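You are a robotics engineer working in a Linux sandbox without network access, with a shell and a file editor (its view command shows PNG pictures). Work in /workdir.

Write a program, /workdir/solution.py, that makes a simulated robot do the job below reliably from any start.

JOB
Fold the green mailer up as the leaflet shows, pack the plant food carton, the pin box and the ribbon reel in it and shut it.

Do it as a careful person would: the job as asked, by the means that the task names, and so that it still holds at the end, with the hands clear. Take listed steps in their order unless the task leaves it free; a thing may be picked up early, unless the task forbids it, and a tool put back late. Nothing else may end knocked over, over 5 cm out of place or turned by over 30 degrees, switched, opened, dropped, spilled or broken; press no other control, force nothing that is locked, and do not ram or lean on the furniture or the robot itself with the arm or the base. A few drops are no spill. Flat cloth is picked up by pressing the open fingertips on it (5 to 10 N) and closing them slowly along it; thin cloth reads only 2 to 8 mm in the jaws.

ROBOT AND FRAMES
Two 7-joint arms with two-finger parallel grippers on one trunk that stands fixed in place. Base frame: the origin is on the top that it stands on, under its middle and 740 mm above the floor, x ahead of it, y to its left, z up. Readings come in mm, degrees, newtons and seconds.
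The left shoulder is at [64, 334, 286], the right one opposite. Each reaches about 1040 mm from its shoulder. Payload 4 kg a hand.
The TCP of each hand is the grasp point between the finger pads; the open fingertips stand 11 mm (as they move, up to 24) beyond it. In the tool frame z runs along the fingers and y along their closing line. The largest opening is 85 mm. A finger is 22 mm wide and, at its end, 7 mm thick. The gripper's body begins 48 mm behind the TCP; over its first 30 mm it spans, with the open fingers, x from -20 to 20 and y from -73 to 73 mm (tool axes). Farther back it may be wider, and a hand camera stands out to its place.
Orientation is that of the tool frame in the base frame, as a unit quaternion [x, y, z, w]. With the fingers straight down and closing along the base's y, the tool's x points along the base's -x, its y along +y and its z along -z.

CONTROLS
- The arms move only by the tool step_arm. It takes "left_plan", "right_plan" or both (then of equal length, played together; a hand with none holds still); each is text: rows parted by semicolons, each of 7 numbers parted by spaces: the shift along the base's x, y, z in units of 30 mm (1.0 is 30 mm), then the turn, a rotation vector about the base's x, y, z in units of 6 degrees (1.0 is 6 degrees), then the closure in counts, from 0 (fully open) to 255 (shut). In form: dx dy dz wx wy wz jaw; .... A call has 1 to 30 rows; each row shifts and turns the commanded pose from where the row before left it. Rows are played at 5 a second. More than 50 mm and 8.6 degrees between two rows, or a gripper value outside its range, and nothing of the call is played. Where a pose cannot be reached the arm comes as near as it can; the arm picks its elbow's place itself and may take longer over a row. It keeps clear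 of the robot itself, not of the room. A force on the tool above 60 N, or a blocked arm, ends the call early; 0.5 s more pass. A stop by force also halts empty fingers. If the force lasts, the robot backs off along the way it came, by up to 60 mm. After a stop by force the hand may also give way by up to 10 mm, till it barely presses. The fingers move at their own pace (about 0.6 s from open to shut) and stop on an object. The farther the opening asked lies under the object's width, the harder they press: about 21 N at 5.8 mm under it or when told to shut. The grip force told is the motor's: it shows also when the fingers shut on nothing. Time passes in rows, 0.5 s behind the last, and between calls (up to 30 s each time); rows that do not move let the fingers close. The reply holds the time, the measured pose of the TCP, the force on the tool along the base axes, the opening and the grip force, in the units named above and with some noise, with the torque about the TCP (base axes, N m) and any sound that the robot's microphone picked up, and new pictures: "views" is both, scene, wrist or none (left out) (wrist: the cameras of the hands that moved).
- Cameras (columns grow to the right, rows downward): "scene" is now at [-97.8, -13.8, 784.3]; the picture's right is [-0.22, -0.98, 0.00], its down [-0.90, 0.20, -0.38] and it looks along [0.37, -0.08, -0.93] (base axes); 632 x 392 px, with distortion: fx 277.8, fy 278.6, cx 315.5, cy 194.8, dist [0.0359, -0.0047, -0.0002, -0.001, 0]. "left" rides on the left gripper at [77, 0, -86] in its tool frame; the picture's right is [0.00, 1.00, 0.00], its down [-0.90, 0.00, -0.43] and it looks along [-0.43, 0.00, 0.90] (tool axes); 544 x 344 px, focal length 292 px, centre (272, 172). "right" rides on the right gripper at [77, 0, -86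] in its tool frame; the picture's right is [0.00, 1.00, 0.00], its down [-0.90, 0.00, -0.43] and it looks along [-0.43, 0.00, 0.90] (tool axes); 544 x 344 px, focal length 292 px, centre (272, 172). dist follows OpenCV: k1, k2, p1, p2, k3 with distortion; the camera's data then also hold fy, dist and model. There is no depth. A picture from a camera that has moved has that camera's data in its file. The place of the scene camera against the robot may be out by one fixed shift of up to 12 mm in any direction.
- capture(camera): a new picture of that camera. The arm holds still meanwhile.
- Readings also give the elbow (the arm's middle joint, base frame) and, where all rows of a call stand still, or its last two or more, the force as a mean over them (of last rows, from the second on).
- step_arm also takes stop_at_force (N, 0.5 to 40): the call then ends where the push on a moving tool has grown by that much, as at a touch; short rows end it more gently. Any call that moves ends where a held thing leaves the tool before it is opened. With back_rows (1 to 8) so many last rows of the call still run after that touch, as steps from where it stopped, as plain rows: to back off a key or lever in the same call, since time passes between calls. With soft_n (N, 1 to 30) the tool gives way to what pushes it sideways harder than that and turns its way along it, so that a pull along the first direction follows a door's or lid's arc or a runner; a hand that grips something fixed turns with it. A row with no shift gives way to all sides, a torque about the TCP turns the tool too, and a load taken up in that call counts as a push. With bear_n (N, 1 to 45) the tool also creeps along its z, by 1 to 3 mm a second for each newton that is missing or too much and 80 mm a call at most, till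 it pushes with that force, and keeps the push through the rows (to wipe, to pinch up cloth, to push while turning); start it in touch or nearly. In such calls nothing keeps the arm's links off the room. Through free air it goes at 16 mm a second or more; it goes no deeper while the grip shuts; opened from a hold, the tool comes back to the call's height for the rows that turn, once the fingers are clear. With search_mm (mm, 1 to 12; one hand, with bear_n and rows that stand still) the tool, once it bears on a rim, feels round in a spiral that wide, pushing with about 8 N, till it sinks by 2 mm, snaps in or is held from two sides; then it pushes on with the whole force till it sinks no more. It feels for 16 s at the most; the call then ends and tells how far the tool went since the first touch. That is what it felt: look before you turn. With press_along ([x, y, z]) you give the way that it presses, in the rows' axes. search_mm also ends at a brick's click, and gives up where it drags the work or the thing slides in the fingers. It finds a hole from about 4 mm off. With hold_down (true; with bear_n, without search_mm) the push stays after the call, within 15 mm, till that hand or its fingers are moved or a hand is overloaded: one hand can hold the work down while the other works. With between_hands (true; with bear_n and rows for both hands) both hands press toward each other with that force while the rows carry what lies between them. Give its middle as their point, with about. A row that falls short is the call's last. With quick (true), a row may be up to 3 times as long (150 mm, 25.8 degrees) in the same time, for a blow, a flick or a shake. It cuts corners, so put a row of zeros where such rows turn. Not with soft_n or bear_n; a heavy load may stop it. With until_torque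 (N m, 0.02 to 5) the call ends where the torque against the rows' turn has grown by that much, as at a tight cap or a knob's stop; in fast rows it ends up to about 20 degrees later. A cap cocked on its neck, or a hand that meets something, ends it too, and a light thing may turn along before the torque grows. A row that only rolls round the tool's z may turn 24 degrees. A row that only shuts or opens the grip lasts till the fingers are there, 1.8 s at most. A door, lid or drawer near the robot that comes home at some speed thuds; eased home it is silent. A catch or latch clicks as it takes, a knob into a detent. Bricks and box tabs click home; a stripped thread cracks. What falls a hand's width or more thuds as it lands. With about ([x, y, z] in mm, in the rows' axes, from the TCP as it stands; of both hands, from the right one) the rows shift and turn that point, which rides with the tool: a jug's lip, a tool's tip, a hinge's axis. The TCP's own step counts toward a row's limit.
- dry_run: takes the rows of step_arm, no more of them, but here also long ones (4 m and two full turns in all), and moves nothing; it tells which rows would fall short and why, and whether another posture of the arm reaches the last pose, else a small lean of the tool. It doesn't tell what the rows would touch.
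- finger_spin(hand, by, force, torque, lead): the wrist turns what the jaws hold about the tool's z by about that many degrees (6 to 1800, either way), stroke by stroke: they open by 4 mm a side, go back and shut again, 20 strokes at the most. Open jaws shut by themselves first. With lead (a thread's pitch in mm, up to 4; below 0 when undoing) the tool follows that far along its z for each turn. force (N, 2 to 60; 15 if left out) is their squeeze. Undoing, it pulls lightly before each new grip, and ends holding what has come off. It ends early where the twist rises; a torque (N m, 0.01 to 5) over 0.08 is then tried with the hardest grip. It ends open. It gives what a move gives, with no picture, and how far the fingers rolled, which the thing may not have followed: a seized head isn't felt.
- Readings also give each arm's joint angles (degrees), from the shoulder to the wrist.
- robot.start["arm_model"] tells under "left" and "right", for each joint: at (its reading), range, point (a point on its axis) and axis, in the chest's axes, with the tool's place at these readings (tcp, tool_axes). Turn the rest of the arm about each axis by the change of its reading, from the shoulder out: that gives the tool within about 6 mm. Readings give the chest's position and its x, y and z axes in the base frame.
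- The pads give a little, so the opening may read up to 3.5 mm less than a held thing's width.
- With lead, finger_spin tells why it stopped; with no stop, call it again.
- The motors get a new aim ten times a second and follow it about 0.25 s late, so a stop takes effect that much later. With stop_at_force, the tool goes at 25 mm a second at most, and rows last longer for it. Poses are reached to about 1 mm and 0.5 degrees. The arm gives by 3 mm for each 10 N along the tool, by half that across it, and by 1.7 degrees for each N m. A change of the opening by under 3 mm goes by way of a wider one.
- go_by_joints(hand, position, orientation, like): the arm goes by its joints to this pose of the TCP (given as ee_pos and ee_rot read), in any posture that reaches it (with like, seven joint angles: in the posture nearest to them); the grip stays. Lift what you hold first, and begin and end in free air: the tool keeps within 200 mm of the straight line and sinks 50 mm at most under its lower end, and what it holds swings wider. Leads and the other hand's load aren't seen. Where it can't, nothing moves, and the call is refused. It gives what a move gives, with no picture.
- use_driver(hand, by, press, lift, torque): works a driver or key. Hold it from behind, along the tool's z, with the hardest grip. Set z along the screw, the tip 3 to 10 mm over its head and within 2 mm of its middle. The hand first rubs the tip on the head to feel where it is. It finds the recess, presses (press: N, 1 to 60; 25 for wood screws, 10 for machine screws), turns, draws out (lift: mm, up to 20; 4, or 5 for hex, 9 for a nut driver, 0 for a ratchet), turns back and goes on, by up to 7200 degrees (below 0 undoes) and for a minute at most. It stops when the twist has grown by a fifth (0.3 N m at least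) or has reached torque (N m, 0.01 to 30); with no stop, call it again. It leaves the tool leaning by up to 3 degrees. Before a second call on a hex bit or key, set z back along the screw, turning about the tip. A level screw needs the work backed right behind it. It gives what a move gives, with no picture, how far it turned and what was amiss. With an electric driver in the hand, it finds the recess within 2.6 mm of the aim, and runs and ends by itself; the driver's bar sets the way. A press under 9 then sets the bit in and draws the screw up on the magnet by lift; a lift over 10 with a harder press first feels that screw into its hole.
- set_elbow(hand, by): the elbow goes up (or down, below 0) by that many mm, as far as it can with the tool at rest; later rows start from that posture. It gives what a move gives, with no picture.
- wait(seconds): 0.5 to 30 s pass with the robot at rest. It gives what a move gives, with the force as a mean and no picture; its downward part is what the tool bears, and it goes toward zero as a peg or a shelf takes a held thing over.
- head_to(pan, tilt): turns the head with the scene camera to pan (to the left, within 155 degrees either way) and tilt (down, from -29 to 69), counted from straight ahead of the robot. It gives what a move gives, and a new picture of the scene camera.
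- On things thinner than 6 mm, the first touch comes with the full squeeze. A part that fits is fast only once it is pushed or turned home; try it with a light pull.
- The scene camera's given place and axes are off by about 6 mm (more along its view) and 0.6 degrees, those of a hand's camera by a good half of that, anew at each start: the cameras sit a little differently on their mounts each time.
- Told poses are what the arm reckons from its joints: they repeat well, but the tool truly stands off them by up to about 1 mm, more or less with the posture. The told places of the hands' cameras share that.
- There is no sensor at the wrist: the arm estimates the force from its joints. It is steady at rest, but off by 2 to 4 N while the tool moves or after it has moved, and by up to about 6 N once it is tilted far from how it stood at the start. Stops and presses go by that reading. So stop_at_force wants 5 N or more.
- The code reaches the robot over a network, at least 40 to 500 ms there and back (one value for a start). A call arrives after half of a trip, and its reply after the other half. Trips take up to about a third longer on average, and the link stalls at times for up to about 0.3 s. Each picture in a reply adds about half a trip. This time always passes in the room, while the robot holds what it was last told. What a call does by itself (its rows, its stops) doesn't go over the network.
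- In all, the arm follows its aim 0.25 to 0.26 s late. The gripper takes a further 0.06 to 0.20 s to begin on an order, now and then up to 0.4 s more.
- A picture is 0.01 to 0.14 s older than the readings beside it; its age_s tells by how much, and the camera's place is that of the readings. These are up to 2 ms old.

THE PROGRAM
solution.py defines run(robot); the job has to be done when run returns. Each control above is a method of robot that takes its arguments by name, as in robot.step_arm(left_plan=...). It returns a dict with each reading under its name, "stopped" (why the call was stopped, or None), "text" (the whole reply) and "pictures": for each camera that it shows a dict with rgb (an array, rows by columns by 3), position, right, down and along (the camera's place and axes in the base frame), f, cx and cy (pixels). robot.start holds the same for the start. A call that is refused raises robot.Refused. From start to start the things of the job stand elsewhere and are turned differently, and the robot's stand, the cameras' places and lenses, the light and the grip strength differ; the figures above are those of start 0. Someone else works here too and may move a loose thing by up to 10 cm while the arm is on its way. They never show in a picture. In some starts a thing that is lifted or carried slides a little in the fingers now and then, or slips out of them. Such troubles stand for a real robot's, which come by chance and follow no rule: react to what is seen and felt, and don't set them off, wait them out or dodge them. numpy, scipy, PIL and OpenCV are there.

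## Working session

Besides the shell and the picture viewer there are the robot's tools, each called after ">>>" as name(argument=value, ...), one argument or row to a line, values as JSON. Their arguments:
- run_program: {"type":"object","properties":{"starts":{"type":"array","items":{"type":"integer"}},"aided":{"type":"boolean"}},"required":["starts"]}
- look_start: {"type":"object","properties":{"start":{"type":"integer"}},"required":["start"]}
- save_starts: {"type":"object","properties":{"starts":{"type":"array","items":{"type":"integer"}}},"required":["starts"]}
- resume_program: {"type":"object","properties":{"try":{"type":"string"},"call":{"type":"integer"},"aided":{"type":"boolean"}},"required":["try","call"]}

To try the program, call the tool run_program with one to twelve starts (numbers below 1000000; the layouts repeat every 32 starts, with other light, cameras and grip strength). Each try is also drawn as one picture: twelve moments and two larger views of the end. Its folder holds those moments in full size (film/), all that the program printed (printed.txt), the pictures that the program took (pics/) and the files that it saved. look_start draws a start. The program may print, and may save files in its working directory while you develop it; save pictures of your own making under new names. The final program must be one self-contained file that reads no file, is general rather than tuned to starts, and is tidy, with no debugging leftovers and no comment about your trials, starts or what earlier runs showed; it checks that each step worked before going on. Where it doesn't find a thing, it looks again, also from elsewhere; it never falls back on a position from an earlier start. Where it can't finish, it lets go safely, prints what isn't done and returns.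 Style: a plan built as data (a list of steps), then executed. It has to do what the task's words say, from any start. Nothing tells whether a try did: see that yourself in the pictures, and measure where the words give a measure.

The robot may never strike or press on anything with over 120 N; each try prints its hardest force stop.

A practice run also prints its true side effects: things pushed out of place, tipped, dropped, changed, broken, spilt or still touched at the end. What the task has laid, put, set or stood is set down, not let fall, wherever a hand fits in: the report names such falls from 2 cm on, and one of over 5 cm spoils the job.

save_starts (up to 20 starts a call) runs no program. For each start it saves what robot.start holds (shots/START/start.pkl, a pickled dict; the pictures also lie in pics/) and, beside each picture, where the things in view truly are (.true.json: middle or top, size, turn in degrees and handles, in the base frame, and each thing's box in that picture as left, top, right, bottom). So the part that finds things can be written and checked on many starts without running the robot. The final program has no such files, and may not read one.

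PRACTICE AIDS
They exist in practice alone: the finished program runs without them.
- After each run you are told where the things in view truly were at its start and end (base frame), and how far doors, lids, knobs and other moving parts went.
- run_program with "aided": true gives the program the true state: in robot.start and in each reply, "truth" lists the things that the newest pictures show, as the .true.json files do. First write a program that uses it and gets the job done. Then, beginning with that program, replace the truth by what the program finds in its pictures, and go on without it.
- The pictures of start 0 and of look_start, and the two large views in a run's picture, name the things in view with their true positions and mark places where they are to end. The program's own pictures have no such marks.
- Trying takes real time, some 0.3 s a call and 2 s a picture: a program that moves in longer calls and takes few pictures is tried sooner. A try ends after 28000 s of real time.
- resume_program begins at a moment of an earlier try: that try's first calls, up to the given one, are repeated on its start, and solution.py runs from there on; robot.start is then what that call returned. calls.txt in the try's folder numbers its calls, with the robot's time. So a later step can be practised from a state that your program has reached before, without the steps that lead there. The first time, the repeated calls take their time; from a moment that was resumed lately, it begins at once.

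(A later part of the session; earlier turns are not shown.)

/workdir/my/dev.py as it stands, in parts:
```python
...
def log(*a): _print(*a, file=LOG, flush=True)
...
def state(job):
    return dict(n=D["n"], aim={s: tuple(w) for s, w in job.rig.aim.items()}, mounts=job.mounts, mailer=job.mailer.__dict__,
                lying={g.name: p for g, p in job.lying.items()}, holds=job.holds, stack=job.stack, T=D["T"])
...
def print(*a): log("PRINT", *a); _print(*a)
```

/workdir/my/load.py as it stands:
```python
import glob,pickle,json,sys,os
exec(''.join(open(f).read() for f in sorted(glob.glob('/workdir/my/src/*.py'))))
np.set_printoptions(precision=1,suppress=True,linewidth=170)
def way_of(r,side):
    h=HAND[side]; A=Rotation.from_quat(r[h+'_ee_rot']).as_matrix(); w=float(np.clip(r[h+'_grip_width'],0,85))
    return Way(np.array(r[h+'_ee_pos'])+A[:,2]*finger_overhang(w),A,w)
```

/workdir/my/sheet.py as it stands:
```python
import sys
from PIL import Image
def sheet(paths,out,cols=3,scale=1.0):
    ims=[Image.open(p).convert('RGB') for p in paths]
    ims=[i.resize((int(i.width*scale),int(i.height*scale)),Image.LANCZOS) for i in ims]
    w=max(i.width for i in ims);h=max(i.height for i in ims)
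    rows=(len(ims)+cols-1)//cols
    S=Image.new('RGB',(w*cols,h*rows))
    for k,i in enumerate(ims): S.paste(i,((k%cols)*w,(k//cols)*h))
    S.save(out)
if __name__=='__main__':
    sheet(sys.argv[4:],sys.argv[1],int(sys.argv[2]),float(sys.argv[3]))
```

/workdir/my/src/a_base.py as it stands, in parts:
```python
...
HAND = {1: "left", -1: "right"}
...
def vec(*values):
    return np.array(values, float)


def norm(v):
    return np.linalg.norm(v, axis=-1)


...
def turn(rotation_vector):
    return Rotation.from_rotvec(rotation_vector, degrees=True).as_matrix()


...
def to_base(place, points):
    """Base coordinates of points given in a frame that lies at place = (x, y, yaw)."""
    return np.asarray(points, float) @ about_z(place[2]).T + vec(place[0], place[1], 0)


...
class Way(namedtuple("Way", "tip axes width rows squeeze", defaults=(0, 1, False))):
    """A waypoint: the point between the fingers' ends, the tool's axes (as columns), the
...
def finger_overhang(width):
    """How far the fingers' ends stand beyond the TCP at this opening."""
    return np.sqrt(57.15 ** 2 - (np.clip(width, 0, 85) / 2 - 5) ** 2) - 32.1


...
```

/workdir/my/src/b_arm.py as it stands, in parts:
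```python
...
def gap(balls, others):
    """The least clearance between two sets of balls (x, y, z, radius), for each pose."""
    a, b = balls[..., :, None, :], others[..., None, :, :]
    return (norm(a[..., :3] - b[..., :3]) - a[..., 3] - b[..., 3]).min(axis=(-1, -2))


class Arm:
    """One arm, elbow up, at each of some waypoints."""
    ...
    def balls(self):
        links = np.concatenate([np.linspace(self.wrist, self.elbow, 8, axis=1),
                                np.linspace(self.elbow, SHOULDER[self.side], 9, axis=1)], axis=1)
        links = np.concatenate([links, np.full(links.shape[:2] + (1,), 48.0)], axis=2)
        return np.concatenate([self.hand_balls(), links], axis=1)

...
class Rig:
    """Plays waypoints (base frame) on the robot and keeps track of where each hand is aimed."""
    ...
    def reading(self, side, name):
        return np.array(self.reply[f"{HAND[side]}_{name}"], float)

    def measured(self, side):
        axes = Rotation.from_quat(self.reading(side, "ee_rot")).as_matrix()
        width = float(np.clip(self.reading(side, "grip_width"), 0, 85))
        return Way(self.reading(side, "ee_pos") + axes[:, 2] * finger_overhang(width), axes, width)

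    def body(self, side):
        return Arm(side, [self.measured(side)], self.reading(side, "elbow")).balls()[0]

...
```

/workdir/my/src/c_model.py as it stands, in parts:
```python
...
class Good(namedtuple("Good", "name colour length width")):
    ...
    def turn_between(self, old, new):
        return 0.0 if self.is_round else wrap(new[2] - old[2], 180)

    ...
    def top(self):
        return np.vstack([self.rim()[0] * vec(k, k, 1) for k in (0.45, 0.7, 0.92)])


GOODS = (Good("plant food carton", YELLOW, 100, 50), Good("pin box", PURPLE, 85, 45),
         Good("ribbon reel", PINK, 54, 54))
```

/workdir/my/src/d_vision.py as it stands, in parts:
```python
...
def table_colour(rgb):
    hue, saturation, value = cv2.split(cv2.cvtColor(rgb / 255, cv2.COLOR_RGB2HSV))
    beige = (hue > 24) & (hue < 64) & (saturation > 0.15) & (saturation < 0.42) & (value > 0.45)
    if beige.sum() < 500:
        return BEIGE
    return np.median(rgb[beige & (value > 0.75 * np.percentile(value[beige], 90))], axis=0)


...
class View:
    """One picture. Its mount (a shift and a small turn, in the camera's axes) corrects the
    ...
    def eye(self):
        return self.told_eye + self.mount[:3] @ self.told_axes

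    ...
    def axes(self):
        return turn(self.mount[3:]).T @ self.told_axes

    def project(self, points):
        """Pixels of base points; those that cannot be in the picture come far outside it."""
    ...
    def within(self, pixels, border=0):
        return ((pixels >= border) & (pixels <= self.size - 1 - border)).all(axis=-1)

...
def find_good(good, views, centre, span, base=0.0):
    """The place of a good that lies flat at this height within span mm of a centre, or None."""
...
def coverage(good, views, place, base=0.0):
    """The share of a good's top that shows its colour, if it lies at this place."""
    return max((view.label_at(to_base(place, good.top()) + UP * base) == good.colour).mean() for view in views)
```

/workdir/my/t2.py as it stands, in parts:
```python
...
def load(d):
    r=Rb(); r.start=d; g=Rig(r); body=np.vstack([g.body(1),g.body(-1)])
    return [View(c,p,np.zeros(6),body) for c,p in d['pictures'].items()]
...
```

View /workdir/runs/049_start26/film.png

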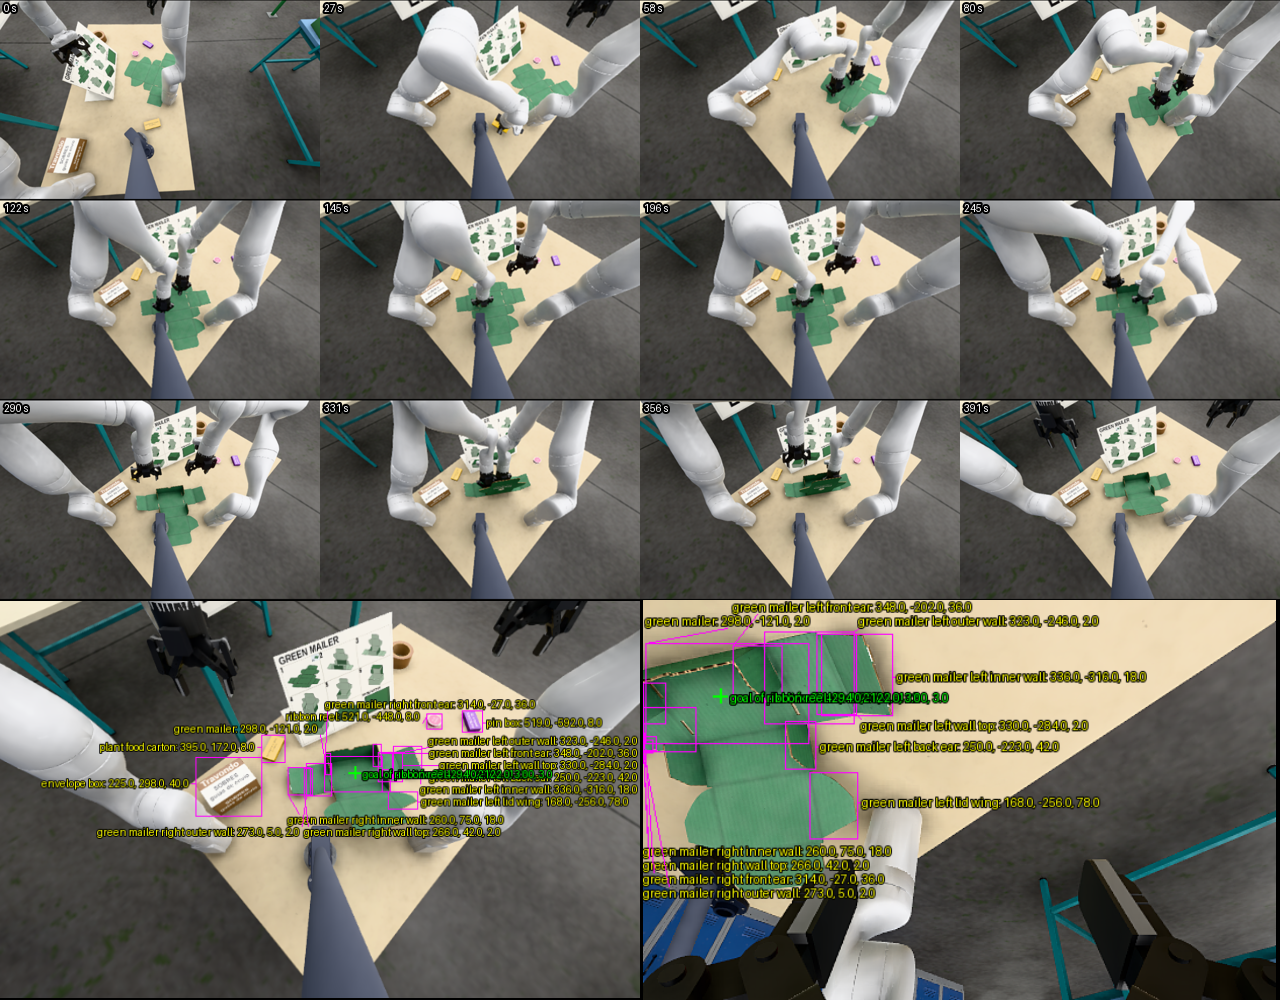

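```bash
cd /workdir && cat > /tmp/g2.py <<'EOF'
import pickle,re
exec(open('/workdir/my/load.py').read())
for s in (21,26):
    d=pickle.load(open(f'/workdir/runs/049_start{s}/state.pkl','rb')); A=dict(d['arm']); room,st,_=d['common']
    nrm,off=room['back']; print(s,nrm.round(2),round(off),{k:v.round() for k,v in st.items()})
    rows=[]
    for n,r in A.items():
        if 'left_ee_pos' not in r: continue
        rig=Rig.__new__(Rig); rig.reply=r
        for side in HAND:
            w=rig.measured(side); a=Arm(side,[w]); e=rig.reading(side,'elbow')
            de,dw=off-e@nrm,off-a.wrist[0]@nrm
            if min(de,dw)<110 or r['stopped'] and HAND[side] in r['stopped']:
                print(n,HAND[side],'elbow',e.round(),round(de),'model',round(off-a.elbow[0]@nrm),'wrist',a.wrist[0].round(),round(dw),np.round(r[HAND[side]+'_joint angles']),(r['stopped'] or '')[28:90], 'gap',round(gap(rig.body(1),rig.body(-1))))
EOF
python3 /tmp/g2.py; python3 my/sheet.py /tmp/a.png 3 0.75 runs/049_start21/film/03* runs/049_start21/film/10* runs/049_start21/pics/000_scene.png runs/049_start21/pics/006_left.png runs/049_start26/pics/006_left.png runs/049_start6/pics/336_left.png
```

```text
21 [0.7 0.7 0. ] 502 {'middle': array([206., -68., 103.]), 'gap': array([ 292., -127.,  103.]), 'packing': array([240.,  32.,  90.])}
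2 left elbow [ 86. 317. 706.] 217 model 212 wrist [389. 240. 675.] 57 [ 39.   4.  26.  92.  -6. 102. -13.]  gap 499
3 left elbow [ 86. 316. 706.] 218 model 212 wrist [389. 240. 675.] 57 [ 39.   4.  26.  92.  -6. 102. -13.]  gap 499
6 left elbow [ 86. 316. 706.] 218 model 212 wrist [389. 240. 675.] 57 [ 39.   4.  26.  92.  -6. 102. -13.]  gap 499
16 left elbow [265. 242. 643.] 144 model 150 wrist [400. 171. 368.] 98 [ 25.  32.  -0. 119.   0.  29.  -5.]  gap 497
17 left elbow [278. 235. 633.] 139 model 146 wrist [400. 170. 351.] 99 [ 25.  34.  -0. 120.   0.  26.  -5.]  gap 498
18 left elbow [291. 229. 623.] 134 model 140 wrist [401. 171. 334.] 98 [ 25.  37.  -0. 120.   0.  23.  -5.]  gap 500
19 left elbow [265. 242. 642.] 144 model 150 wrist [400. 171. 367.] 99 [ 25.  32.  -0. 119.   0.  29.  -5.]  gap 497
20 left elbow [214. 266. 672.] 162 model 170 wrist [400. 171. 437.] 99 [ 24.  23.  -1. 115.   0.  41.  -5.]  gap 489
37 right elbow [ 308. -394.  620.] 563 model 535 wrist [ 346. -362.  309.] 513 [-13.  38.  -9. 136.  14.  32.  -9.] d): the force on the tool passed its limit at 60 N (the readin gap 33
104 left elbow [141. 105. 632.] 328 model 329 wrist [179.  -9. 342.] 381 [ 71.  35.   1. 123. -10.  23. -74.] : the held thing left the tool; the commanded pose is now the  gap 90
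156 left elbow [ 85. 281. 703.] 243 model 233 wrist [255.  77. 534.] 268 [ 69.   7.  19. 116.  -9.  61. -58.] ): the held thing left the tool; the commanded pose is now the gap 89
156 right elbow [ 218. -194.  651.] 485 model 492 wrist [ 205. -141.  342.] 457 [ 42.  30. -13. 144.  30.  10. -71.] ): the held thing left the tool; the commanded pose is now the gap 89
193 left elbow [213. 355. 677.] 101 model 155 wrist [313. 266. 393.] 93 [ -7.  22. -26. 137. -39.  34.  10.]  gap 257
194 left elbow [322. 377. 611.] 8 model 105 wrist [316. 264. 318.] 92 [ -9.  40. -31. 140. -46.  15.  21.] : the force on the tool passed its limit at 60 N (the readings gap 239
195 left elbow [187. 366. 685.] 111 model 143 wrist [342. 315. 416.] 37 [-14.  18. -20. 132. -31.  46.  12.]  gap 303
202 left elbow [232. 409. 662.] 49 model 154 wrist [311. 268. 391.] 93 [-22.  27. -47. 137. -24.  28.  -7.]  gap 258
203 left elbow [354. 399. 579.] -30 model 106 wrist [303. 255. 304.] 108 [-12.  46. -40. 142. -22.   4.  -5.] : the arm was blocked (forearm on something outside); the comm gap 232
204 left elbow [188. 416. 677.] 75 model 150 wrist [331. 312. 417.] 47 [-31.  22. -44. 133. -21.  40.  -2.]  gap 303
211 left elbow [240. 426. 654.] 31 model 156 wrist [306. 266. 391.] 97 [-26.  30. -53. 138. -17.  25. -16.]  gap 258
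212 left elbow [339. 323. 601.] 34 model 172 wrist [387. 129. 359.] 137 [  3.  42. -42. 117. -18.  30. -27.] ): the arm was blocked (upper arm on something outside); the c gap 81
213 left elbow [309. 347. 624.] 38 model 165 wrist [401. 152. 395.] 111 [ -2.  37. -43. 115. -18.  38. -26.]  gap 110
220 left elbow [237. 421. 657.] 37 model 158 wrist [302. 266. 391.] 101 [-25.  29. -52. 138. -19.  25. -15.]  gap 258
221 left elbow [338. 320. 602.] 37 model 174 wrist [379. 130. 355.] 142 [  4.  42. -41. 118. -20.  30. -25.] ): the arm was blocked (upper arm on something outside); the c gap 85
222 left elbow [306. 345. 627.] 42 model 166 wrist [395. 154. 393.] 114 [ -2.  36. -42. 116. -20.  38. -25.]  gap 113
223 left elbow [300. 348. 631.] 44 model 165 wrist [398. 158. 400.] 109 [ -3.  36. -42. 116. -20.  40. -24.]  gap 120
224 left elbow [301. 348. 631.] 43 model 165 wrist [399. 158. 400.] 109 [ -3.  36. -42. 116. -20.  40. -24.]  gap 98
225 left elbow [ 94. 350. 705.] 188 model 213 wrist [387. 242. 675.] 57 [-20.   6. -39.  91.  -2. 101. -20.]  gap 502
26 [0.7 0.7 0. ] 502 {'middle': array([194., -80., 100.]), 'gap': array([ 292., -123.,  101.]), 'packing': array([236.,  32.,  90.])}
2 left elbow [ 86. 315. 706.] 218 model 212 wrist [389. 239. 675.] 58 [ 43.   4.  30.  92.  -6. 102. -13.]  gap 503
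3 left elbow [ 86. 314. 706.] 219 model 212 wrist [390. 239. 675.] 57 [ 43.   4.  30.  92.  -6. 102. -13.]  gap 493
4 left elbow [ 86. 314. 706.] 219 model 212 wrist [390. 239. 675.] 57 [ 43.   4.  30.  92.  -6. 102. -13.]  gap 493
7 left elbow [ 86. 314. 706.] 219 model 212 wrist [390. 239. 675.] 57 [ 43.   4.  30.  92.  -6. 102. -13.]  gap 493
17 left elbow [246. 198. 639.] 188 model 150 wrist [400. 170. 367.] 99 [ 37.  33.  16. 119. -17.  30.  12.]  gap 470
18 left elbow [259. 194. 631.] 182 model 146 wrist [399. 170. 350.] 100 [ 36.  35.  15. 120. -18.  27.  13.]  gap 469
19 left elbow [272. 191. 622.] 175 model 141 wrist [400. 171. 334.] 99 [ 34.  37.  13. 120. -19.  24.  14.]  gap 468
20 left elbow [246. 200. 640.] 187 model 150 wrist [399. 171. 367.] 99 [ 36.  32.  16. 120. -17.  30.  12.]  gap 471
21 left elbow [196. 224. 670.] 205 model 170 wrist [399. 170. 436.] 99 [ 40.  24.  20. 116. -12.  42.   7.]  gap 478
103 left elbow [ 97.  96. 633.] 365 model 332 wrist [172. -11. 347.] 388 [ 82.  34.  15. 123. -26.  26. -56.] : the held thing left the tool; the commanded pose is now the  gap 87
147 left elbow [ 75. 269. 702.] 259 model 234 wrist [254.  73. 533.] 271 [ 82.   8.  34. 116. -11.  61. -52.] ): the held thing left the tool; the commanded pose is now the gap 88
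147 right elbow [ 461. -286.  408.] 378 model 494 wrist [ 190. -140.  342.] 466 [   8.   74.  -90.  145.   79.   75. -142.] ): the held thing left the tool; the commanded pose is now the gap 88
185 left elbow [205. 315. 681.] 134 model 150 wrist [319. 270. 392.] 86 [  8.  20.  -6. 137. -46.  40.  20.]  gap 257
186 left elbow [306. 321. 627.] 59 model 100 wrist [322. 268. 317.] 85 [  4.  36. -13. 140. -61.  25.  39.] : the force on the tool passed its limit at 60 N (the readings gap 239
187 left elbow [194. 330. 685.] 131 model 137 wrist [342. 314. 407.] 38 [  2.  19.  -1. 133. -37.  50.  20.] ): the arm was blocked; the commanded pose is now the measured gap 299
195 left elbow [216. 363. 675.] 93 model 151 wrist [318. 270. 393.] 86 [-10.  23. -28. 137. -36.  34.   9.]  gap 259
196 left elbow [325. 382. 609.] 2 model 98 wrist [325. 268. 316.] 83 [-10.  40. -31. 139. -41.  16.  18.] : the force on the tool passed its limit at 60 N (the readings gap 239
197 left elbow [205. 376. 678.] 91 model 132 wrist [346. 315. 403.] 35 [-16.  22. -23. 132. -30.  44.  11.] ): the arm was blocked (hand on something outside); the comman gap 297
198 left elbow [204. 374. 679.] 93 model 134 wrist [345. 314. 405.] 36 [-15.  21. -23. 132. -30.  44.  10.] : the arm was blocked; the commanded pose is now the measured  gap 292
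199 left elbow [195. 373. 682.] 100 model 139 wrist [343. 316. 411.] 36 [-15.  20. -22. 132. -29.  47.   9.] : the arm was blocked; the commanded pose is now the measured  gap 292
207 left elbow [231. 401. 664.] 55 model 152 wrist [317. 267. 392.] 89 [-20.  27. -44. 136. -25.  30.  -5.]  gap 256
208 left elbow [332. 411. 596.] -23 model 100 wrist [319. 268. 317.] 87 [-15.  43. -39. 139. -23.  12.  -1.] : the force on the tool passed its limit at 60 N (the readings gap 238
209 left elbow [200. 418. 673.] 65 model 138 wrist [344. 318. 412.] 34 [-30.  24. -41. 132. -21.  42.   1.] ): the arm was blocked; the commanded pose is now the measured gap 300
210 left elbow [188. 415. 678.] 76 model 144 wrist [342. 321. 420.] 33 [-31.  22. -41. 131. -21.  44.   1.] : the arm was blocked; the commanded pose is now the measured  gap 302
211 left elbow [188. 415. 678.] 76 model 144 wrist [342. 321. 420.] 33 [-31.  22. -41. 131. -21.  44.   1.]  gap 288
212 left elbow [ 96. 357. 704.] 182 model 213 wrist [387. 242. 675.] 57 [-27.   7. -47.  91.  -2. 101. -21.]  gap 489
213 left elbow [ 87. 331. 706.] 206 model 213 wrist [388. 242. 675.] 57 [  9.   4.  -6.  92.  -4. 102. -16.]  gap 489Traceback (most recent call last):
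  File "/workdir/my/sheet.py", line 12, in <module>
    sheet(sys.argv[4:],sys.argv[1],int(sys.argv[2]),float(sys.argv[3]))
    ~~~~~^^^^^^^^^^^^^^^^^^^^^^^^^^^^^^^^^^^^^^^^^^^^^^^^^^^^^^^^^^^^^^
  File "/workdir/my/sheet.py", line 4, in sheet
    ims=[Image.open(p).convert('RGB') for p in paths]
         ~~~~~~~~~~^^^
    fp = builtins.open(filename, "rb")
FileNotFoundError: [Errno 2] No such file or directory: 'runs/049_start21/pics/006_left.png'
```

View /tmp/a.png

```text
The path /tmp/a.png does not exist. Please provide a valid path.
```

```bash
cd /workdir; sed -n 185,187p runs/049_start26/calls.txt | cut -c1-400; cat > my/ik.py <<'EOF'
import numpy as np
from scipy.spatial.transform import Rotation as _R
class Chain:
    def __init__(s,start,hand):
        m=start['arm_model'][hand]; s.m=m; J=m['joints']; c=np.array(start['chest position'])
        s.at=np.array([j['at'] for j in J],float); s.p=np.array([j['point'] for j in J],float)+c; s.a=np.array([j['axis'] for j in J],float); s.a/=np.linalg.norm(s.a,axis=1)[:,None]
        s.range=np.array([j['range'] or (-1e9,1e9) for j in J],float); s.tcp=np.array(m['tcp'],float)+c; s.R=_R.from_matrix(np.array(m['tool_axes'],float).T).as_matrix()
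    def fk(s,q):
        R=np.eye(3); t=np.zeros(3); P=[];A=[]; Rs=_R.from_rotvec(s.a*np.radians(q-s.at)[:,None]).as_matrix()
        for r,p,a in zip(Rs,s.p,s.a):
            P.append(R@p+t); A.append(R@a); t=t+R@(p-r@p); R=R@r
        return R@s.tcp+t,R@s.R,np.array(P),np.array(A)
    def step(s,q,tcp,axes,n=4):
        for _ in range(n):
            x,R,P,A=s.fk(q); e=np.r_[(tcp-x)/1000,_R.from_matrix(axes@R.T).as_rotvec()]
            J=np.vstack([np.cross(A,(x-P)/1000).T,A.T]); q=q+np.degrees(J.T@np.linalg.solve(J@J.T+1e-5*np.eye(6),e))
        return q
EOF
python3 -c "
import pickle; s=pickle.load(open('/workdir/shots/26/start.pkl','rb')); print(s['arm_model']['left'])"
```

```text
185 348.2 s step_arm
186 349.9 s step_arm
187 352.9 s step_arm
{'at': [46.34, 37.53, -0.29, 55.25, 0.18, 87.22, 133.46], 'range': [[-175.0, 175.0], [-126.0, 126.0], [-175.0, 175.0], [2.0, 145.0], [-175.0, 175.0], [-117.0, 117.0], [-175.0, 175.0]], 'point': [[60.0, 330.0, -128.3], [63.9, 333.7, 0.0], [157.0, 245.4, 166.9], [240.8, 148.3, 333.7], [379.3, -7.3, 323.7], [451.9, -84.3, 318.5], [451.7, -84.4, 151.1]], 'axis': [[0.0, 0.0, -1.0], [0.7235, 0.6903, 0.0], [0.4205, -0.4407, 0.793], [0.7263, 0.6874, -0.0031], [0.6865, -0.7255, -0.0485], [0.7264, 0.6873, -0.0001], [0.0, -0.0001, -1.0]], 'slides': [False, False, False, False, False, False, False], 'tcp': [451.7, -84.5, 9.0], 'tool_axes': [[-1.0, 0.0007, 0.0], [0.0007, 1.0, -0.0001], [0.0, -0.0001, -1.0]]}
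```

```bash
cd /workdir && python3 - <<'EOF'
s=open('my/ik.py').read()
a=s.index("        m=start"); b=s.index("    def fk")
s=s[:a]+'''        m=start['arm_model'][hand]; c=np.array(start['chest position'])
        s.at=np.array(m['at'],float); s.p=np.array(m['point'],float)+c; s.a=np.array(m['axis'],float); s.a/=np.linalg.norm(s.a,axis=1)[:,None]
        s.range=np.array(m['range'],float); s.tcp=np.array(m['tcp'],float)+c; s.R=_R.from_matrix(np.array(m['tool_axes'],float).T).as_matrix()
'''+s[b:]
open('my/ik.py','w').write(s)
EOF
cat > /tmp/g3.py <<'EOF'
import pickle,re,sys
exec(open('/workdir/my/load.py').read()); exec(open('/workdir/my/ik.py').read())
st=int(sys.argv[1])
start=pickle.load(open(f'/workdir/shots/{st}/start.pkl','rb')); C={s:Chain(start,h) for s,h in HAND.items()}
print(start['arm_model']['right']['axis'])
A=dict(pickle.load(open(f'/workdir/runs/049_start{st}/state.pkl','rb'))['arm']); tags={int(l.split()[0]):l.split()[2][-22:] for l in open(f'/workdir/runs/049_start{st}/log.txt') if re.match(r'\d+ t\d',l)}
for side in HAND:
  last=None
  for n,r in A.items():
    if n not in tags: continue
    q=np.array(r[HAND[side]+'_joint angles'])
    if last is not None and abs(q[2]-last[2])>5:
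        x0,R0,_,_=C[side].fk(last); x1,R1,_,_=C[side].fk(q); p=last.copy()
        for t in np.linspace(0,1,20)[1:]: p=C[side].step(p,x0+(x1-x0)*t,turn(t*turn_between(R0,R1))@R0,2)
        print(HAND[side][0],n,tags[n].ljust(22),f'{last[2]:5.0f} -> {q[2]:5.0f} pinv {p[2]:5.0f}',q.round())
    last=q
EOF
python3 /tmp/g3.py 26
```

```text
[[0.0, 0.0, 1.0], [0.4341, 0.9008, 0.0], [-0.2472, 0.1191, -0.9616], [0.6649, 0.7428, -0.0789], [-0.7294, 0.6684, 0.1459], [0.6757, 0.7372, 0.0004], [-0.0007, 0.0001, 1.0]]
l 2 ks/go_aside/travel/fly    -0 ->    30 pinv   -28 [ 43.   4.  30.  92.  -6. 102. -13.]
l 11 ck/close_in/travel/fly    30 ->    -8 pinv   -11 [89. 32. -8. 99.  6. 49. 23.]
l 17 rk/transfer/travel/fly    -6 ->    16 pinv    15 [ 37.  33.  16. 119. -17.  30.  12.]
l 24 _blank/drag/travel/fly    20 ->    12 pinv    12 [ 65.  73.  12.  27. -33.  94. -59.]
l 53 study_blank/travel/fly    11 ->    36 pinv    35 [  85.    8.   36.  116.  -11.   61. -123.]
l 57 study_blank/travel/fly    36 ->    28 pinv    27 [ 79.   8.  28. 116. -10.  61. -55.]
l 62 de/keep_hold/take_hold    24 ->    15 pinv    15 [ 83.  34.  15. 123. -26.  26. -56.]
l 104 hold/let_go/after_stop    15 ->    22 pinv    23 [ 89.  22.  22. 119. -17.  43. -65.]
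l 115 un_code/fold_front_ear    28 ->    21 pinv    21 [ 67.  31.  21. 127. -34.  35. -26.]
l 117 un_code/fold_front_ear    22 ->    28 pinv    27 [ 75.  22.  28. 120. -25.  49. -40.]
l 130 crease_inner_wall/lift    36 ->    23 pinv    23 [ 51.  37.  23. 141. -52.  35.  12.]
l 131 crease_inner_wall/lift    23 ->    30 pinv    31 [ 62.  27.  30. 133. -38.  48. -10.]
l 137 r/bend/lift/travel/fly    32 ->    27 pinv    25 [ 70.  24.  27. 130. -42.  57. -20.]
l 138 old_back_ear/bend/lift    27 ->    20 pinv    19 [ 65.  42.  20. 132. -59.  46.  -1.]
l 140 ode/fold_back_ear/bend    24 ->    17 pinv    18 [ 66.  41.  17. 124. -63.  47.  -2.]
l 142 ode/fold_back_ear/bend    17 ->    22 pinv    21 [ 66.  29.  22. 130. -54.  51.  -7.]
l 143 easure/look/travel/fly    22 ->    34 pinv    36 [ 82.   8.  34. 116. -11.  61. -52.]
l 155 y/take_hold/travel/fly    34 ->    22 pinv    22 [ 77.  27.  22. 123. -42.  52. -33.]
l 156 n_code/carry/take_hold    22 ->    16 pinv    17 [ 72.  37.  16. 126. -53.  42. -21.]
l 160 /carry/look/travel/fly    24 ->    35 pinv    37 [ 72.  21.  35. 100. -18.  68. -43.]
l 169 e_back_wall/travel/fly    35 ->    29 pinv    28 [ 97.  28.  29. 112. -23.  45. -66.]
l 170 n_code/raise_back_wall    29 ->    23 pinv    22 [ 91.  37.  23. 116. -31.  34. -56.]
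l 178 n_code/raise_back_wall    18 ->    24 pinv    23 [ 59.  22.  24. 115. -26.  60. -32.]
l 185 e/fold_side/travel/fly    26 ->    -6 pinv    21 [  8.  20.  -6. 137. -46.  40.  20.]
l 186 in/_run_code/fold_side    -6 ->   -13 pinv   -13 [  4.  36. -13. 140. -61.  25.  39.]
l 187 main/_run_code/recover   -13 ->    -1 pinv    -1 [  2.  19.  -1. 133. -37.  50.  20.]
l 188 n_code/look/travel/fly    -1 ->     9 pinv    -2 [ 53.  20.   9.  98.  -9.  66. -51.]
l 195 e/fold_side/travel/fly     9 ->   -28 pinv     4 [-10.  23. -28. 137. -36.  34.   9.]
l 197 main/_run_code/recover   -31 ->   -23 pinv   -23 [-16.  22. -23. 132. -30.  44.  11.]
l 200 n_code/look/travel/fly   -22 ->   -14 pinv   -20 [ 36.  21. -14.  98.  -0.  65. -60.]
l 207 e/fold_side/travel/fly   -14 ->   -44 pinv   -25 [-20.  27. -44. 136. -25.  30.  -5.]
l 212 ar/go_aside/travel/fly   -41 ->   -47 pinv   -43 [-27.   7. -47.  91.  -2. 101. -21.]
l 213 p/stand_clear/go_aside   -47 ->    -6 pinv   -47 [  9.   4.  -6.  92.  -4. 102. -16.]
r 2 ks/go_aside/travel/fly    17 ->   -20 pinv   -21 [-28.  22. -20.  69.  10. 107.   9.]
r 3 rvey/outlooks/go_aside   -20 ->     0 pinv   -20 [-15.  21.   0.  70.   5. 107.  16.]
r 32 _blank/drag/travel/fly    -5 ->     6 pinv     6 [-19.  26.   6. 141.  12.  36.  13.]
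r 37 _blank/drag/travel/fly     0 ->     8 pinv     7 [-22.  27.   8. 139.  15.  37.  16.]
r 46 _code/slide_blank/drag     0 ->    -6 pinv    -6 [ 10.  38.  -6. 135.  -5.  32. -10.]
r 53 study_blank/travel/fly    -8 ->    -0 pinv     0 [ 28.   1.  -0. 123.  -2.  62. -88.]
r 69 e/fold_front_wall/bend    -3 ->   -22 pinv   -26 [  8.  33. -22. 134. -16.  26.  -2.]
r 85 r_wall/lift/travel/fly   -14 ->    -5 pinv    -5 [  2.  20.  -5. 130.   3.  53.   0.]
r 89 easure/look/travel/fly    -9 ->   -15 pinv   -15 [ 16.   2. -15. 122.  -1.  62. -21.]
r 96 ode/fold_back_ear/bend   -15 ->   -21 pinv   -22 [ 20.  40. -21. 135. -14.  31. -13.]
r 109 d/take_hold/travel/fly   -18 ->   -28 pinv   -28 [ 30.  10. -28. 138.   4.  35. -52.]
r 110 de/keep_hold/take_hold   -28 ->   -37 pinv   -11 [  28.   34.  -37.  145.   65.   20. -115.]
r 111 de/keep_hold/take_hold   -37 ->   -85 pinv   -30 [   9.   73.  -85.  145.   82.   71. -143.]
r 148 hold/let_go/after_stop   -90 ->  -108 pinv  -108 [   1.   62. -108.  138.   57.   79. -131.]
r 149 p_hold/look/travel/fly  -108 ->  -122 pinv  -123 [ -21.   66. -122.  121.   46.  100. -104.]
r 153 ry/go_aside/travel/fly  -122 ->   -74 pinv  -137 [-51.  37. -74.  68.  31. 116. -15.]
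r 154 un_code/carry/go_aside   -74 ->    13 pinv   -74 [ -7.  21.  13.  70.   1. 106.  20.]
r 160 /carry/look/travel/fly    12 ->    -0 pinv    -0 [ 15.  11.  -0. 110.   0.  64.  -4.]
r 164 d/take_hold/travel/fly    -0 ->    -6 pinv    -6 [ 29.  22.  -6. 117.  -3.  51. -21.]
r 212 ar/go_aside/travel/fly    -5 ->     8 pinv     8 [-10.  21.   8.  70.   3. 106.  18.]
```

```bash
cd /workdir; ls runs/049_start6/pics | grep -E '^33[0-9]' | head; python3 my/sheet.py /tmp/a.png 3 0.8 runs/049_start6/pics/336_left.png runs/049_start6/pics/339_left.png runs/049_start6/pics/338_scene.png runs/049_start0/pics/334_scene.png runs/049_start0/pics/335_left.png runs/049_start0/pics/336_right.png
```

```text
330_left.json
330_left.png
331_right.json
331_right.png
339_scene.json
339_scene.pngTraceback (most recent call last):
  File "/workdir/my/sheet.py", line 12, in <module>
    sheet(sys.argv[4:],sys.argv[1],int(sys.argv[2]),float(sys.argv[3]))
    ~~~~~^^^^^^^^^^^^^^^^^^^^^^^^^^^^^^^^^^^^^^^^^^^^^^^^^^^^^^^^^^^^^^
  File "/workdir/my/sheet.py", line 4, in sheet
    ims=[Image.open(p).convert('RGB') for p in paths]
         ~~~~~~~~~~^^^
    fp = builtins.open(filename, "rb")
FileNotFoundError: [Errno 2] No such file or directory: 'runs/049_start6/pics/336_left.png'
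```

View /tmp/a.png

```text
The path /tmp/a.png does not exist. Please provide a valid path.
```

```bash
cd /workdir && ls runs/049_start6/pics/*.png | sed 's/.*\///; s/.png//' | tr '\n' ' '; echo; echo; ls runs/049_start0/pics/*.png | sed 's/.*\///; s/.png//' | tr '\n' ' '; sed -n 333,340p runs/049_start6/calls.txt; cat my/t6.py | head -40
```

```text
000_left 000_right 000_scene 001_scene 007_scene 008_left 009_right 010_scene 011_left 012_right 015_right 018_right 023_right 025_right 035_right 038_right 041_right 051_right 057_right 059_right 070_right 071_scene 080_scene 086_scene 092_scene 098_scene 104_scene 110_scene 113_scene 115_scene 116_left 117_right 119_scene 120_left 121_right 138_scene 139_left 140_right 147_scene 148_left 149_right 155_scene 156_left 157_right 167_scene 168_left 169_right 173_scene 174_left 175_right 187_scene 188_left 189_right 194_scene 195_left 196_right 202_scene 203_left 204_right 213_scene 214_left 215_right 219_scene 220_left 221_right 230_scene 231_left 232_right 241_scene 242_left 243_right 252_scene 253_left 254_right 257_scene 258_left 259_right 265_scene 266_left 267_right 271_scene 272_left 273_right 282_scene 283_left 284_right 287_scene 288_left 289_right 295_scene 296_left 297_right 301_scene 302_left 303_right 311_scene 312_left 313_right 324_scene 325_left 326_right 329_scene 330_left 331_right 339_scene 340_left 341_right 359_scene 360_left 361_right 364_scene 365_left 366_right 370_left 372_scene 373_left 374_right 377_left 379_scene 380_left 381_right 384_left 386_scene 387_left 388_right 391_left 393_scene 394_left 395_right 398_left 400_scene 401_left 402_right 405_left 407_scene 408_left 409_right 413_scene 414_left 415_right 419_left 421_scene 422_left 423_right 425_scene 426_scene 427_left 428_right 432_left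 434_scene 435_left 436_right 439_left 441_scene 442_left 443_right 446_left 448_scene 449_left 450_right 452_scene 453_scene 454_left 455_right 459_left 461_scene 462_left 463_right 465_scene 466_scene 467_left 468_right 472_left 474_scene 475_left 476_right 478_scene 479_scene 480_left 481_right 485_scene 486_left 487_right 491_left 493_scene 494_left 495_right 498_left 500_scene 501_left 502_right 504_scene 505_scene 506_left 507_right 511_left 513_scene 514_left 515_right 518_left 520_scene 521_left 522_right 525_left 527_scene 528_left 529_right 532_left 534_scene 535_left 536_right 540_scene 541_left 542_right 546_left 548_scene 549_left 550_right 553_left 555_scene 556_left 557_right 560_left 562_scene 563_left 564_right 567_left 569_scene 570_left 571_right 574_left 576_scene 577_left 578_right 581_left 583_scene 584_left 585_right 

000_left 000_right 000_scene 001_scene 007_scene 008_left 009_right 010_scene 011_left 012_right 016_left 018_left 028_left 032_left 034_left 044_left 045_scene 051_scene 055_scene 057_scene 058_left 059_right 061_scene 062_left 063_right 081_scene 082_left 083_right 090_scene 091_left 092_right 099_scene 100_left 101_right 111_scene 112_left 113_right 117_scene 118_left 119_right 132_scene 133_left 134_right 139_scene 140_left 141_right 147_scene 148_left 149_right 158_scene 159_left 160_right 164_scene 165_left 166_right 175_scene 176_left 177_right 187_scene 188_left 189_right 198_scene 199_left 200_right 211_scene 212_left 213_right 216_scene 217_left 218_right 227_scene 228_left 229_right 244_scene 245_left 246_right 249_scene 250_left 251_right 255_right 257_right 266_scene 267_left 268_right 272_left 274_left 283_scene 284_left 285_right 289_left 291_left 300_scene 301_left 302_right 313_scene 314_left 315_right 318_scene 319_left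 320_right 331_scene 332_left 333_right 336_scene 337_left 338_right 348_scene 349_left 350_right 365_scene 366_left 367_right 368_scene 369_left 370_right 375_scene 376_left 377_right 378_scene 379_left 380_right 385_scene 386_left 387_right 388_scene 389_left 390_right 395_scene 396_left 397_right 398_scene 399_left 400_right 333 676.7 s step_arm
334 677.1 s dry_run
335 680.9 s step_arm
336 681.3 s capture
337 684.8 s step_arm
338 686.2 s head_to
339 686.7 s capture
340 687.2 s capture
exec(open('/workdir/my/load.py').read())
import re,collections
O=sum((pickle.load(open(f,'rb')) for f in glob.glob('/workdir/runs/*/probe.pkl')),[])
P=[]  # (side, way, other, label)
C=collections.Counter()
for x in O:
    t=x['reply']['text']; path=[Way(*w) for w in x['path']]
    m=re.search(r'\(row (\d+): ([^;]*); short by ([\d.]+) mm and ([\d.]+)',t)
    k=int(m.group(1))-1 if m else len(path); x['why']=m.group(2) if m else 'ok'; x['ways']=path; C[x['why']]+=1
    P+=[(x['side'],w,x['other'],'ok',0) for w in path[2:k]]
    if m: P.append((x['side'],path[k],x['other'],m.group(2),float(m.group(3))))
if __name__=='__main__':
    print(C)
    R=[]
    for s,w,o,l,sh in P:
        a=Arm(s,[w]); b=a.balls(); R.append((gap(b,o)[0],gap(a.hand_balls(),MAST)[0],gap(b[:,-17:-4],MAST)[0],gap(a.hand_balls(),PEDESTALS)[0],a.strain()[0],a.span[0],sh))
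    R=np.array(R); L=np.array([p[3] for p in P])
    for l in C:
        print(l,(L==l).sum()); print(np.percentile(R[L==l],[0,1,10,50,90,100],axis=0).T.round())
```

```bash
cd /workdir && python3 my/sheet.py /tmp/a.png 3 0.8 runs/049_start6/pics/370_left.png runs/049_start6/pics/373_left.png runs/049_start6/pics/372_scene.png runs/049_start0/pics/365_scene.png runs/049_start0/pics/366_left.png runs/049_start0/pics/367_right.png
```

```text
(no output)
```

View /tmp/a.png

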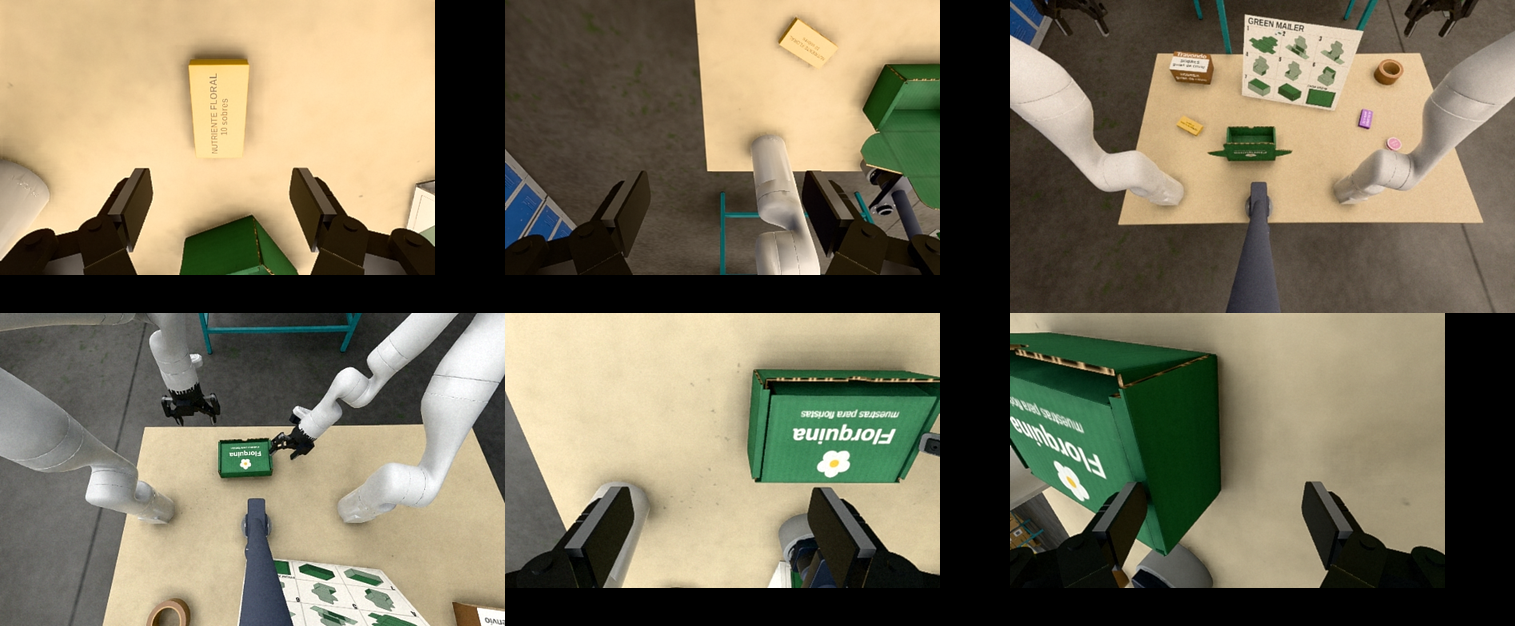

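```bash
cd /workdir && cat runs/049_start6/pics/370_left.json; echo; cat > my/t8.py <<'EOF'
"""find_good on all close-up pictures of the dev runs"""
exec(open('/workdir/my/load.py').read())
import re,json,os
from PIL import Image
CAM=np.array([[0,1,0],[-0.9026,0,-0.4305],[-0.4305,0,0.9026]])
def pic(path):
    p=json.load(open(path[:-4]+'.json')); p['rgb']=np.array(Image.open(path).convert('RGB')); return p
def closeups(pattern):
    for d in sorted(glob.glob('/workdir/runs/'+pattern)):
        names=sorted(os.path.basename(f)[:-4] for f in glob.glob(d+'/pics/*.png')); S=set(names)
        single=[n for n in names if 'scene' not in n and n[:3]!='000' and f"{int(n[:3])-(1 if 'left' in n else 2):03d}_scene" not in S]
        L=open(d+'/log.txt').read().splitlines(); G=[]
        for i,l in enumerate(L):
            if l.startswith('  GOOD'):
                j=i-1
                while not re.match(r'\d+ t\d',L[j]): j-=1
                if ' | l (' in L[j] or ' | r (' in L[j]: G.append(l)
        if len(G)!=len(single): print(d,len(G),len(single)); continue
        st=pickle.load(open(d+'/state.pkl','rb'))['states']; mounts=pickle.loads(st[max(st)])['mounts']
        for n,l in zip(single,G):
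            good=next(g for g in GOODS if g.name in l); t=vec(*map(float,re.findall(r'\(([^)]*)\)',l)[-1].split(',')))
            yield d+'/pics/'+n+'.png',n[4:],mounts[n[4:]],good,t
def view_of(p,cam,mount,good):
    axes=np.array([p['right'],p['down'],p['along']]).T@CAM; tcp=np.array(p['position'])-axes@vec(77,0,-86); w=min(good.width+28,85)
    way=Way(tcp+axes[:,2]*finger_overhang(w),axes,w)
    return View(cam,p,mount,Arm(1 if cam=='left' else -1,[way]).balls()[0]),way.tip-axes[:,2]*way.tip[2]/axes[2,2],way
if __name__=='__main__':
    for f,cam,mount,good,t in closeups(sys.argv[1]):
        v,c,way=view_of(pic(f),cam,mount,good); r=find_good(good,[v],c,140)
        e=None if r is None else np.round([*(r-t)[:2],good.turn_between(t,r)],1)
        px=np.rint(v.project(to_base(t,good.top()))).astype(int); px=px[v.within(px)]
        cov=coverage(good,[v],t)
        if r is None or norm(e)>3 or cov<0.7: print(f[14:],good.name[:6],'z',round(way.tip[2]),'off',round(norm(c[:2]-t[:2])),e,'cov',round(cov,2),len(px) and np.median(v.rgb[px[:,1],px[:,0]],axis=0).round(),table_colour(np.float32(pic(f)['rgb'])))
EOF
python3 my/t8.py '04[349]_*'
```

```text
{"position": [395.3, 385.9, 197.3], "right": [0.8676, -0.4973, 0.0049], "down": [-0.408, -0.7063, 0.5785], "along": [-0.2842, -0.5038, -0.8157], "f": 292.2, "cx": 272.0, "cy": 172.0, "age_s": 0.034}
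044_start26/pics/012_left.png plant  z 114 off 6 [2.8 4.4 0.2] cov 0.91 [223. 185. 101.] [229. 209. 172.]
044_start29/pics/012_right.png pin bo z 103 off 5 [-1.6 -3.3  0.4] cov 0.65 [145.  96. 159.] [214. 188. 149.]
044_start29/pics/024_right.png pin bo z 102 off 2 [ 3.8 -0.9  0.2] cov 0.7 [126.  52. 159.] [205. 179. 138.]
044_start29/pics/026_right.png ribbon z 113 off 3 [0.5 3.2 0. ] cov 0.84 [224. 127. 158.] [210. 185. 146.]
044_start9/pics/013_right.png pin bo z 103 off 10 [-3.4  0.9  0.4] cov 0.67 [183. 136. 198.] [175. 153. 114.]
049_start29/pics/016_right.png pin bo z 29 off 5 [-1.3  1.2  0.5] cov 0.57 [162. 125. 168.] [200. 174. 135.]
049_start6/pics/370_left.png plant  z 112 off 4 None cov 0.06 [204. 186. 132.] [250. 215. 162.]
049_start6/pics/377_left.png plant  z 113 off 3 None cov 0.02 [200. 188. 134.] [254. 230. 173.]
049_start6/pics/384_left.png plant  z 113 off 3 None cov 0.04 [205. 187. 133.] [250. 215. 162.]
049_start6/pics/391_left.png plant  z 113 off 3 None cov 0.09 [214. 187. 133.] [238. 205. 154.]
049_start6/pics/398_left.png plant  z 113 off 3 None cov 0.08 [212. 187. 133.] [240. 206. 156.]
049_start6/pics/405_left.png plant  z 113 off 3 None cov 0.06 [209. 186. 132.] [244. 210. 158.]
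049_start6/pics/419_left.png plant  z 112 off 3 None cov 0.08 [215. 187. 133.] [237. 204. 154.]
049_start6/pics/432_left.png plant  z 112 off 5 None cov 0.06 [217. 188. 135.] [232. 199. 150.]
049_start6/pics/439_left.png plant  z 113 off 3 None cov 0.08 [215. 187. 133.] [237. 204. 154.]
049_start6/pics/446_left.png plant  z 113 off 3 None cov 0.08 [216. 187. 133.] [234. 201. 152.]
049_start6/pics/459_left.png plant  z 113 off 6 None cov 0.0 [200. 188. 136.] [254. 224. 168.]
049_start6/pics/472_left.png plant  z 112 off 4 None cov 0.03 [216. 188. 135.] [237. 203. 154.]
049_start6/pics/491_left.png plant  z 113 off 5 None cov 0.0 [202. 188. 136.] [252. 217. 164.]
049_start6/pics/498_left.png plant  z 113 off 3 None cov 0.02 [205. 187. 133.] [249. 214. 161.]
049_start6/pics/511_left.png plant  z 113 off 5 None cov 0.0 [202. 188. 135.] [253. 218. 164.]
049_start6/pics/518_left.png plant  z 113 off 3 None cov 0.06 [209. 187. 133.] [244. 210. 158.]
049_start6/pics/525_left.png plant  z 113 off 3 None cov 0.06 [207. 187. 133.] [246. 212. 160.]
049_start6/pics/532_left.png plant  z 113 off 3 None cov 0.06 [210. 187. 133.] [243. 208. 157.]
049_start6/pics/546_left.png plant  z 113 off 3 None cov 0.01 [200. 187. 133.] [254. 222. 167.]
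049_start6/pics/553_left.png plant  z 113 off 3 None cov 0.07 [213. 187. 133.] [240. 206. 156.]
049_start6/pics/560_left.png plant  z 113 off 3 None cov 0.01 [205. 186. 133.] [250. 215. 162.]
049_start6/pics/567_left.png plant  z 113 off 3 None cov 0.09 [215. 187. 132.] [231. 199. 150.]
049_start6/pics/574_left.png plant  z 113 off 3 None cov 0.04 [209. 186. 133.] [244. 210. 158.]
049_start6/pics/581_left.png plant  z 113 off 3 None cov 0.11 [216. 187. 133.] [235. 202. 153.]
049_start7/pics/014_right.png ribbon z 113 off 5 [-1.5  2.6  0. ] cov 0.78 [207. 136. 158.] [245. 221. 168.]
049_start7/pics/016_right.png ribbon z 27 off 5 [-2.   2.6  0. ] cov 0.77 [202. 137. 162.] [251. 226. 169.]
049_start7/pics/033_right.png pin bo z 29 off 6 [-1.9  2.4  0.8] cov 0.69 [151.  90. 169.] [226. 203. 150.]
049_start7/pics/044_right.png pin bo z 102 off 3 [-1.1  2.7  0.2] cov 0.67 [168. 109. 164.] [255. 242. 185.]
```

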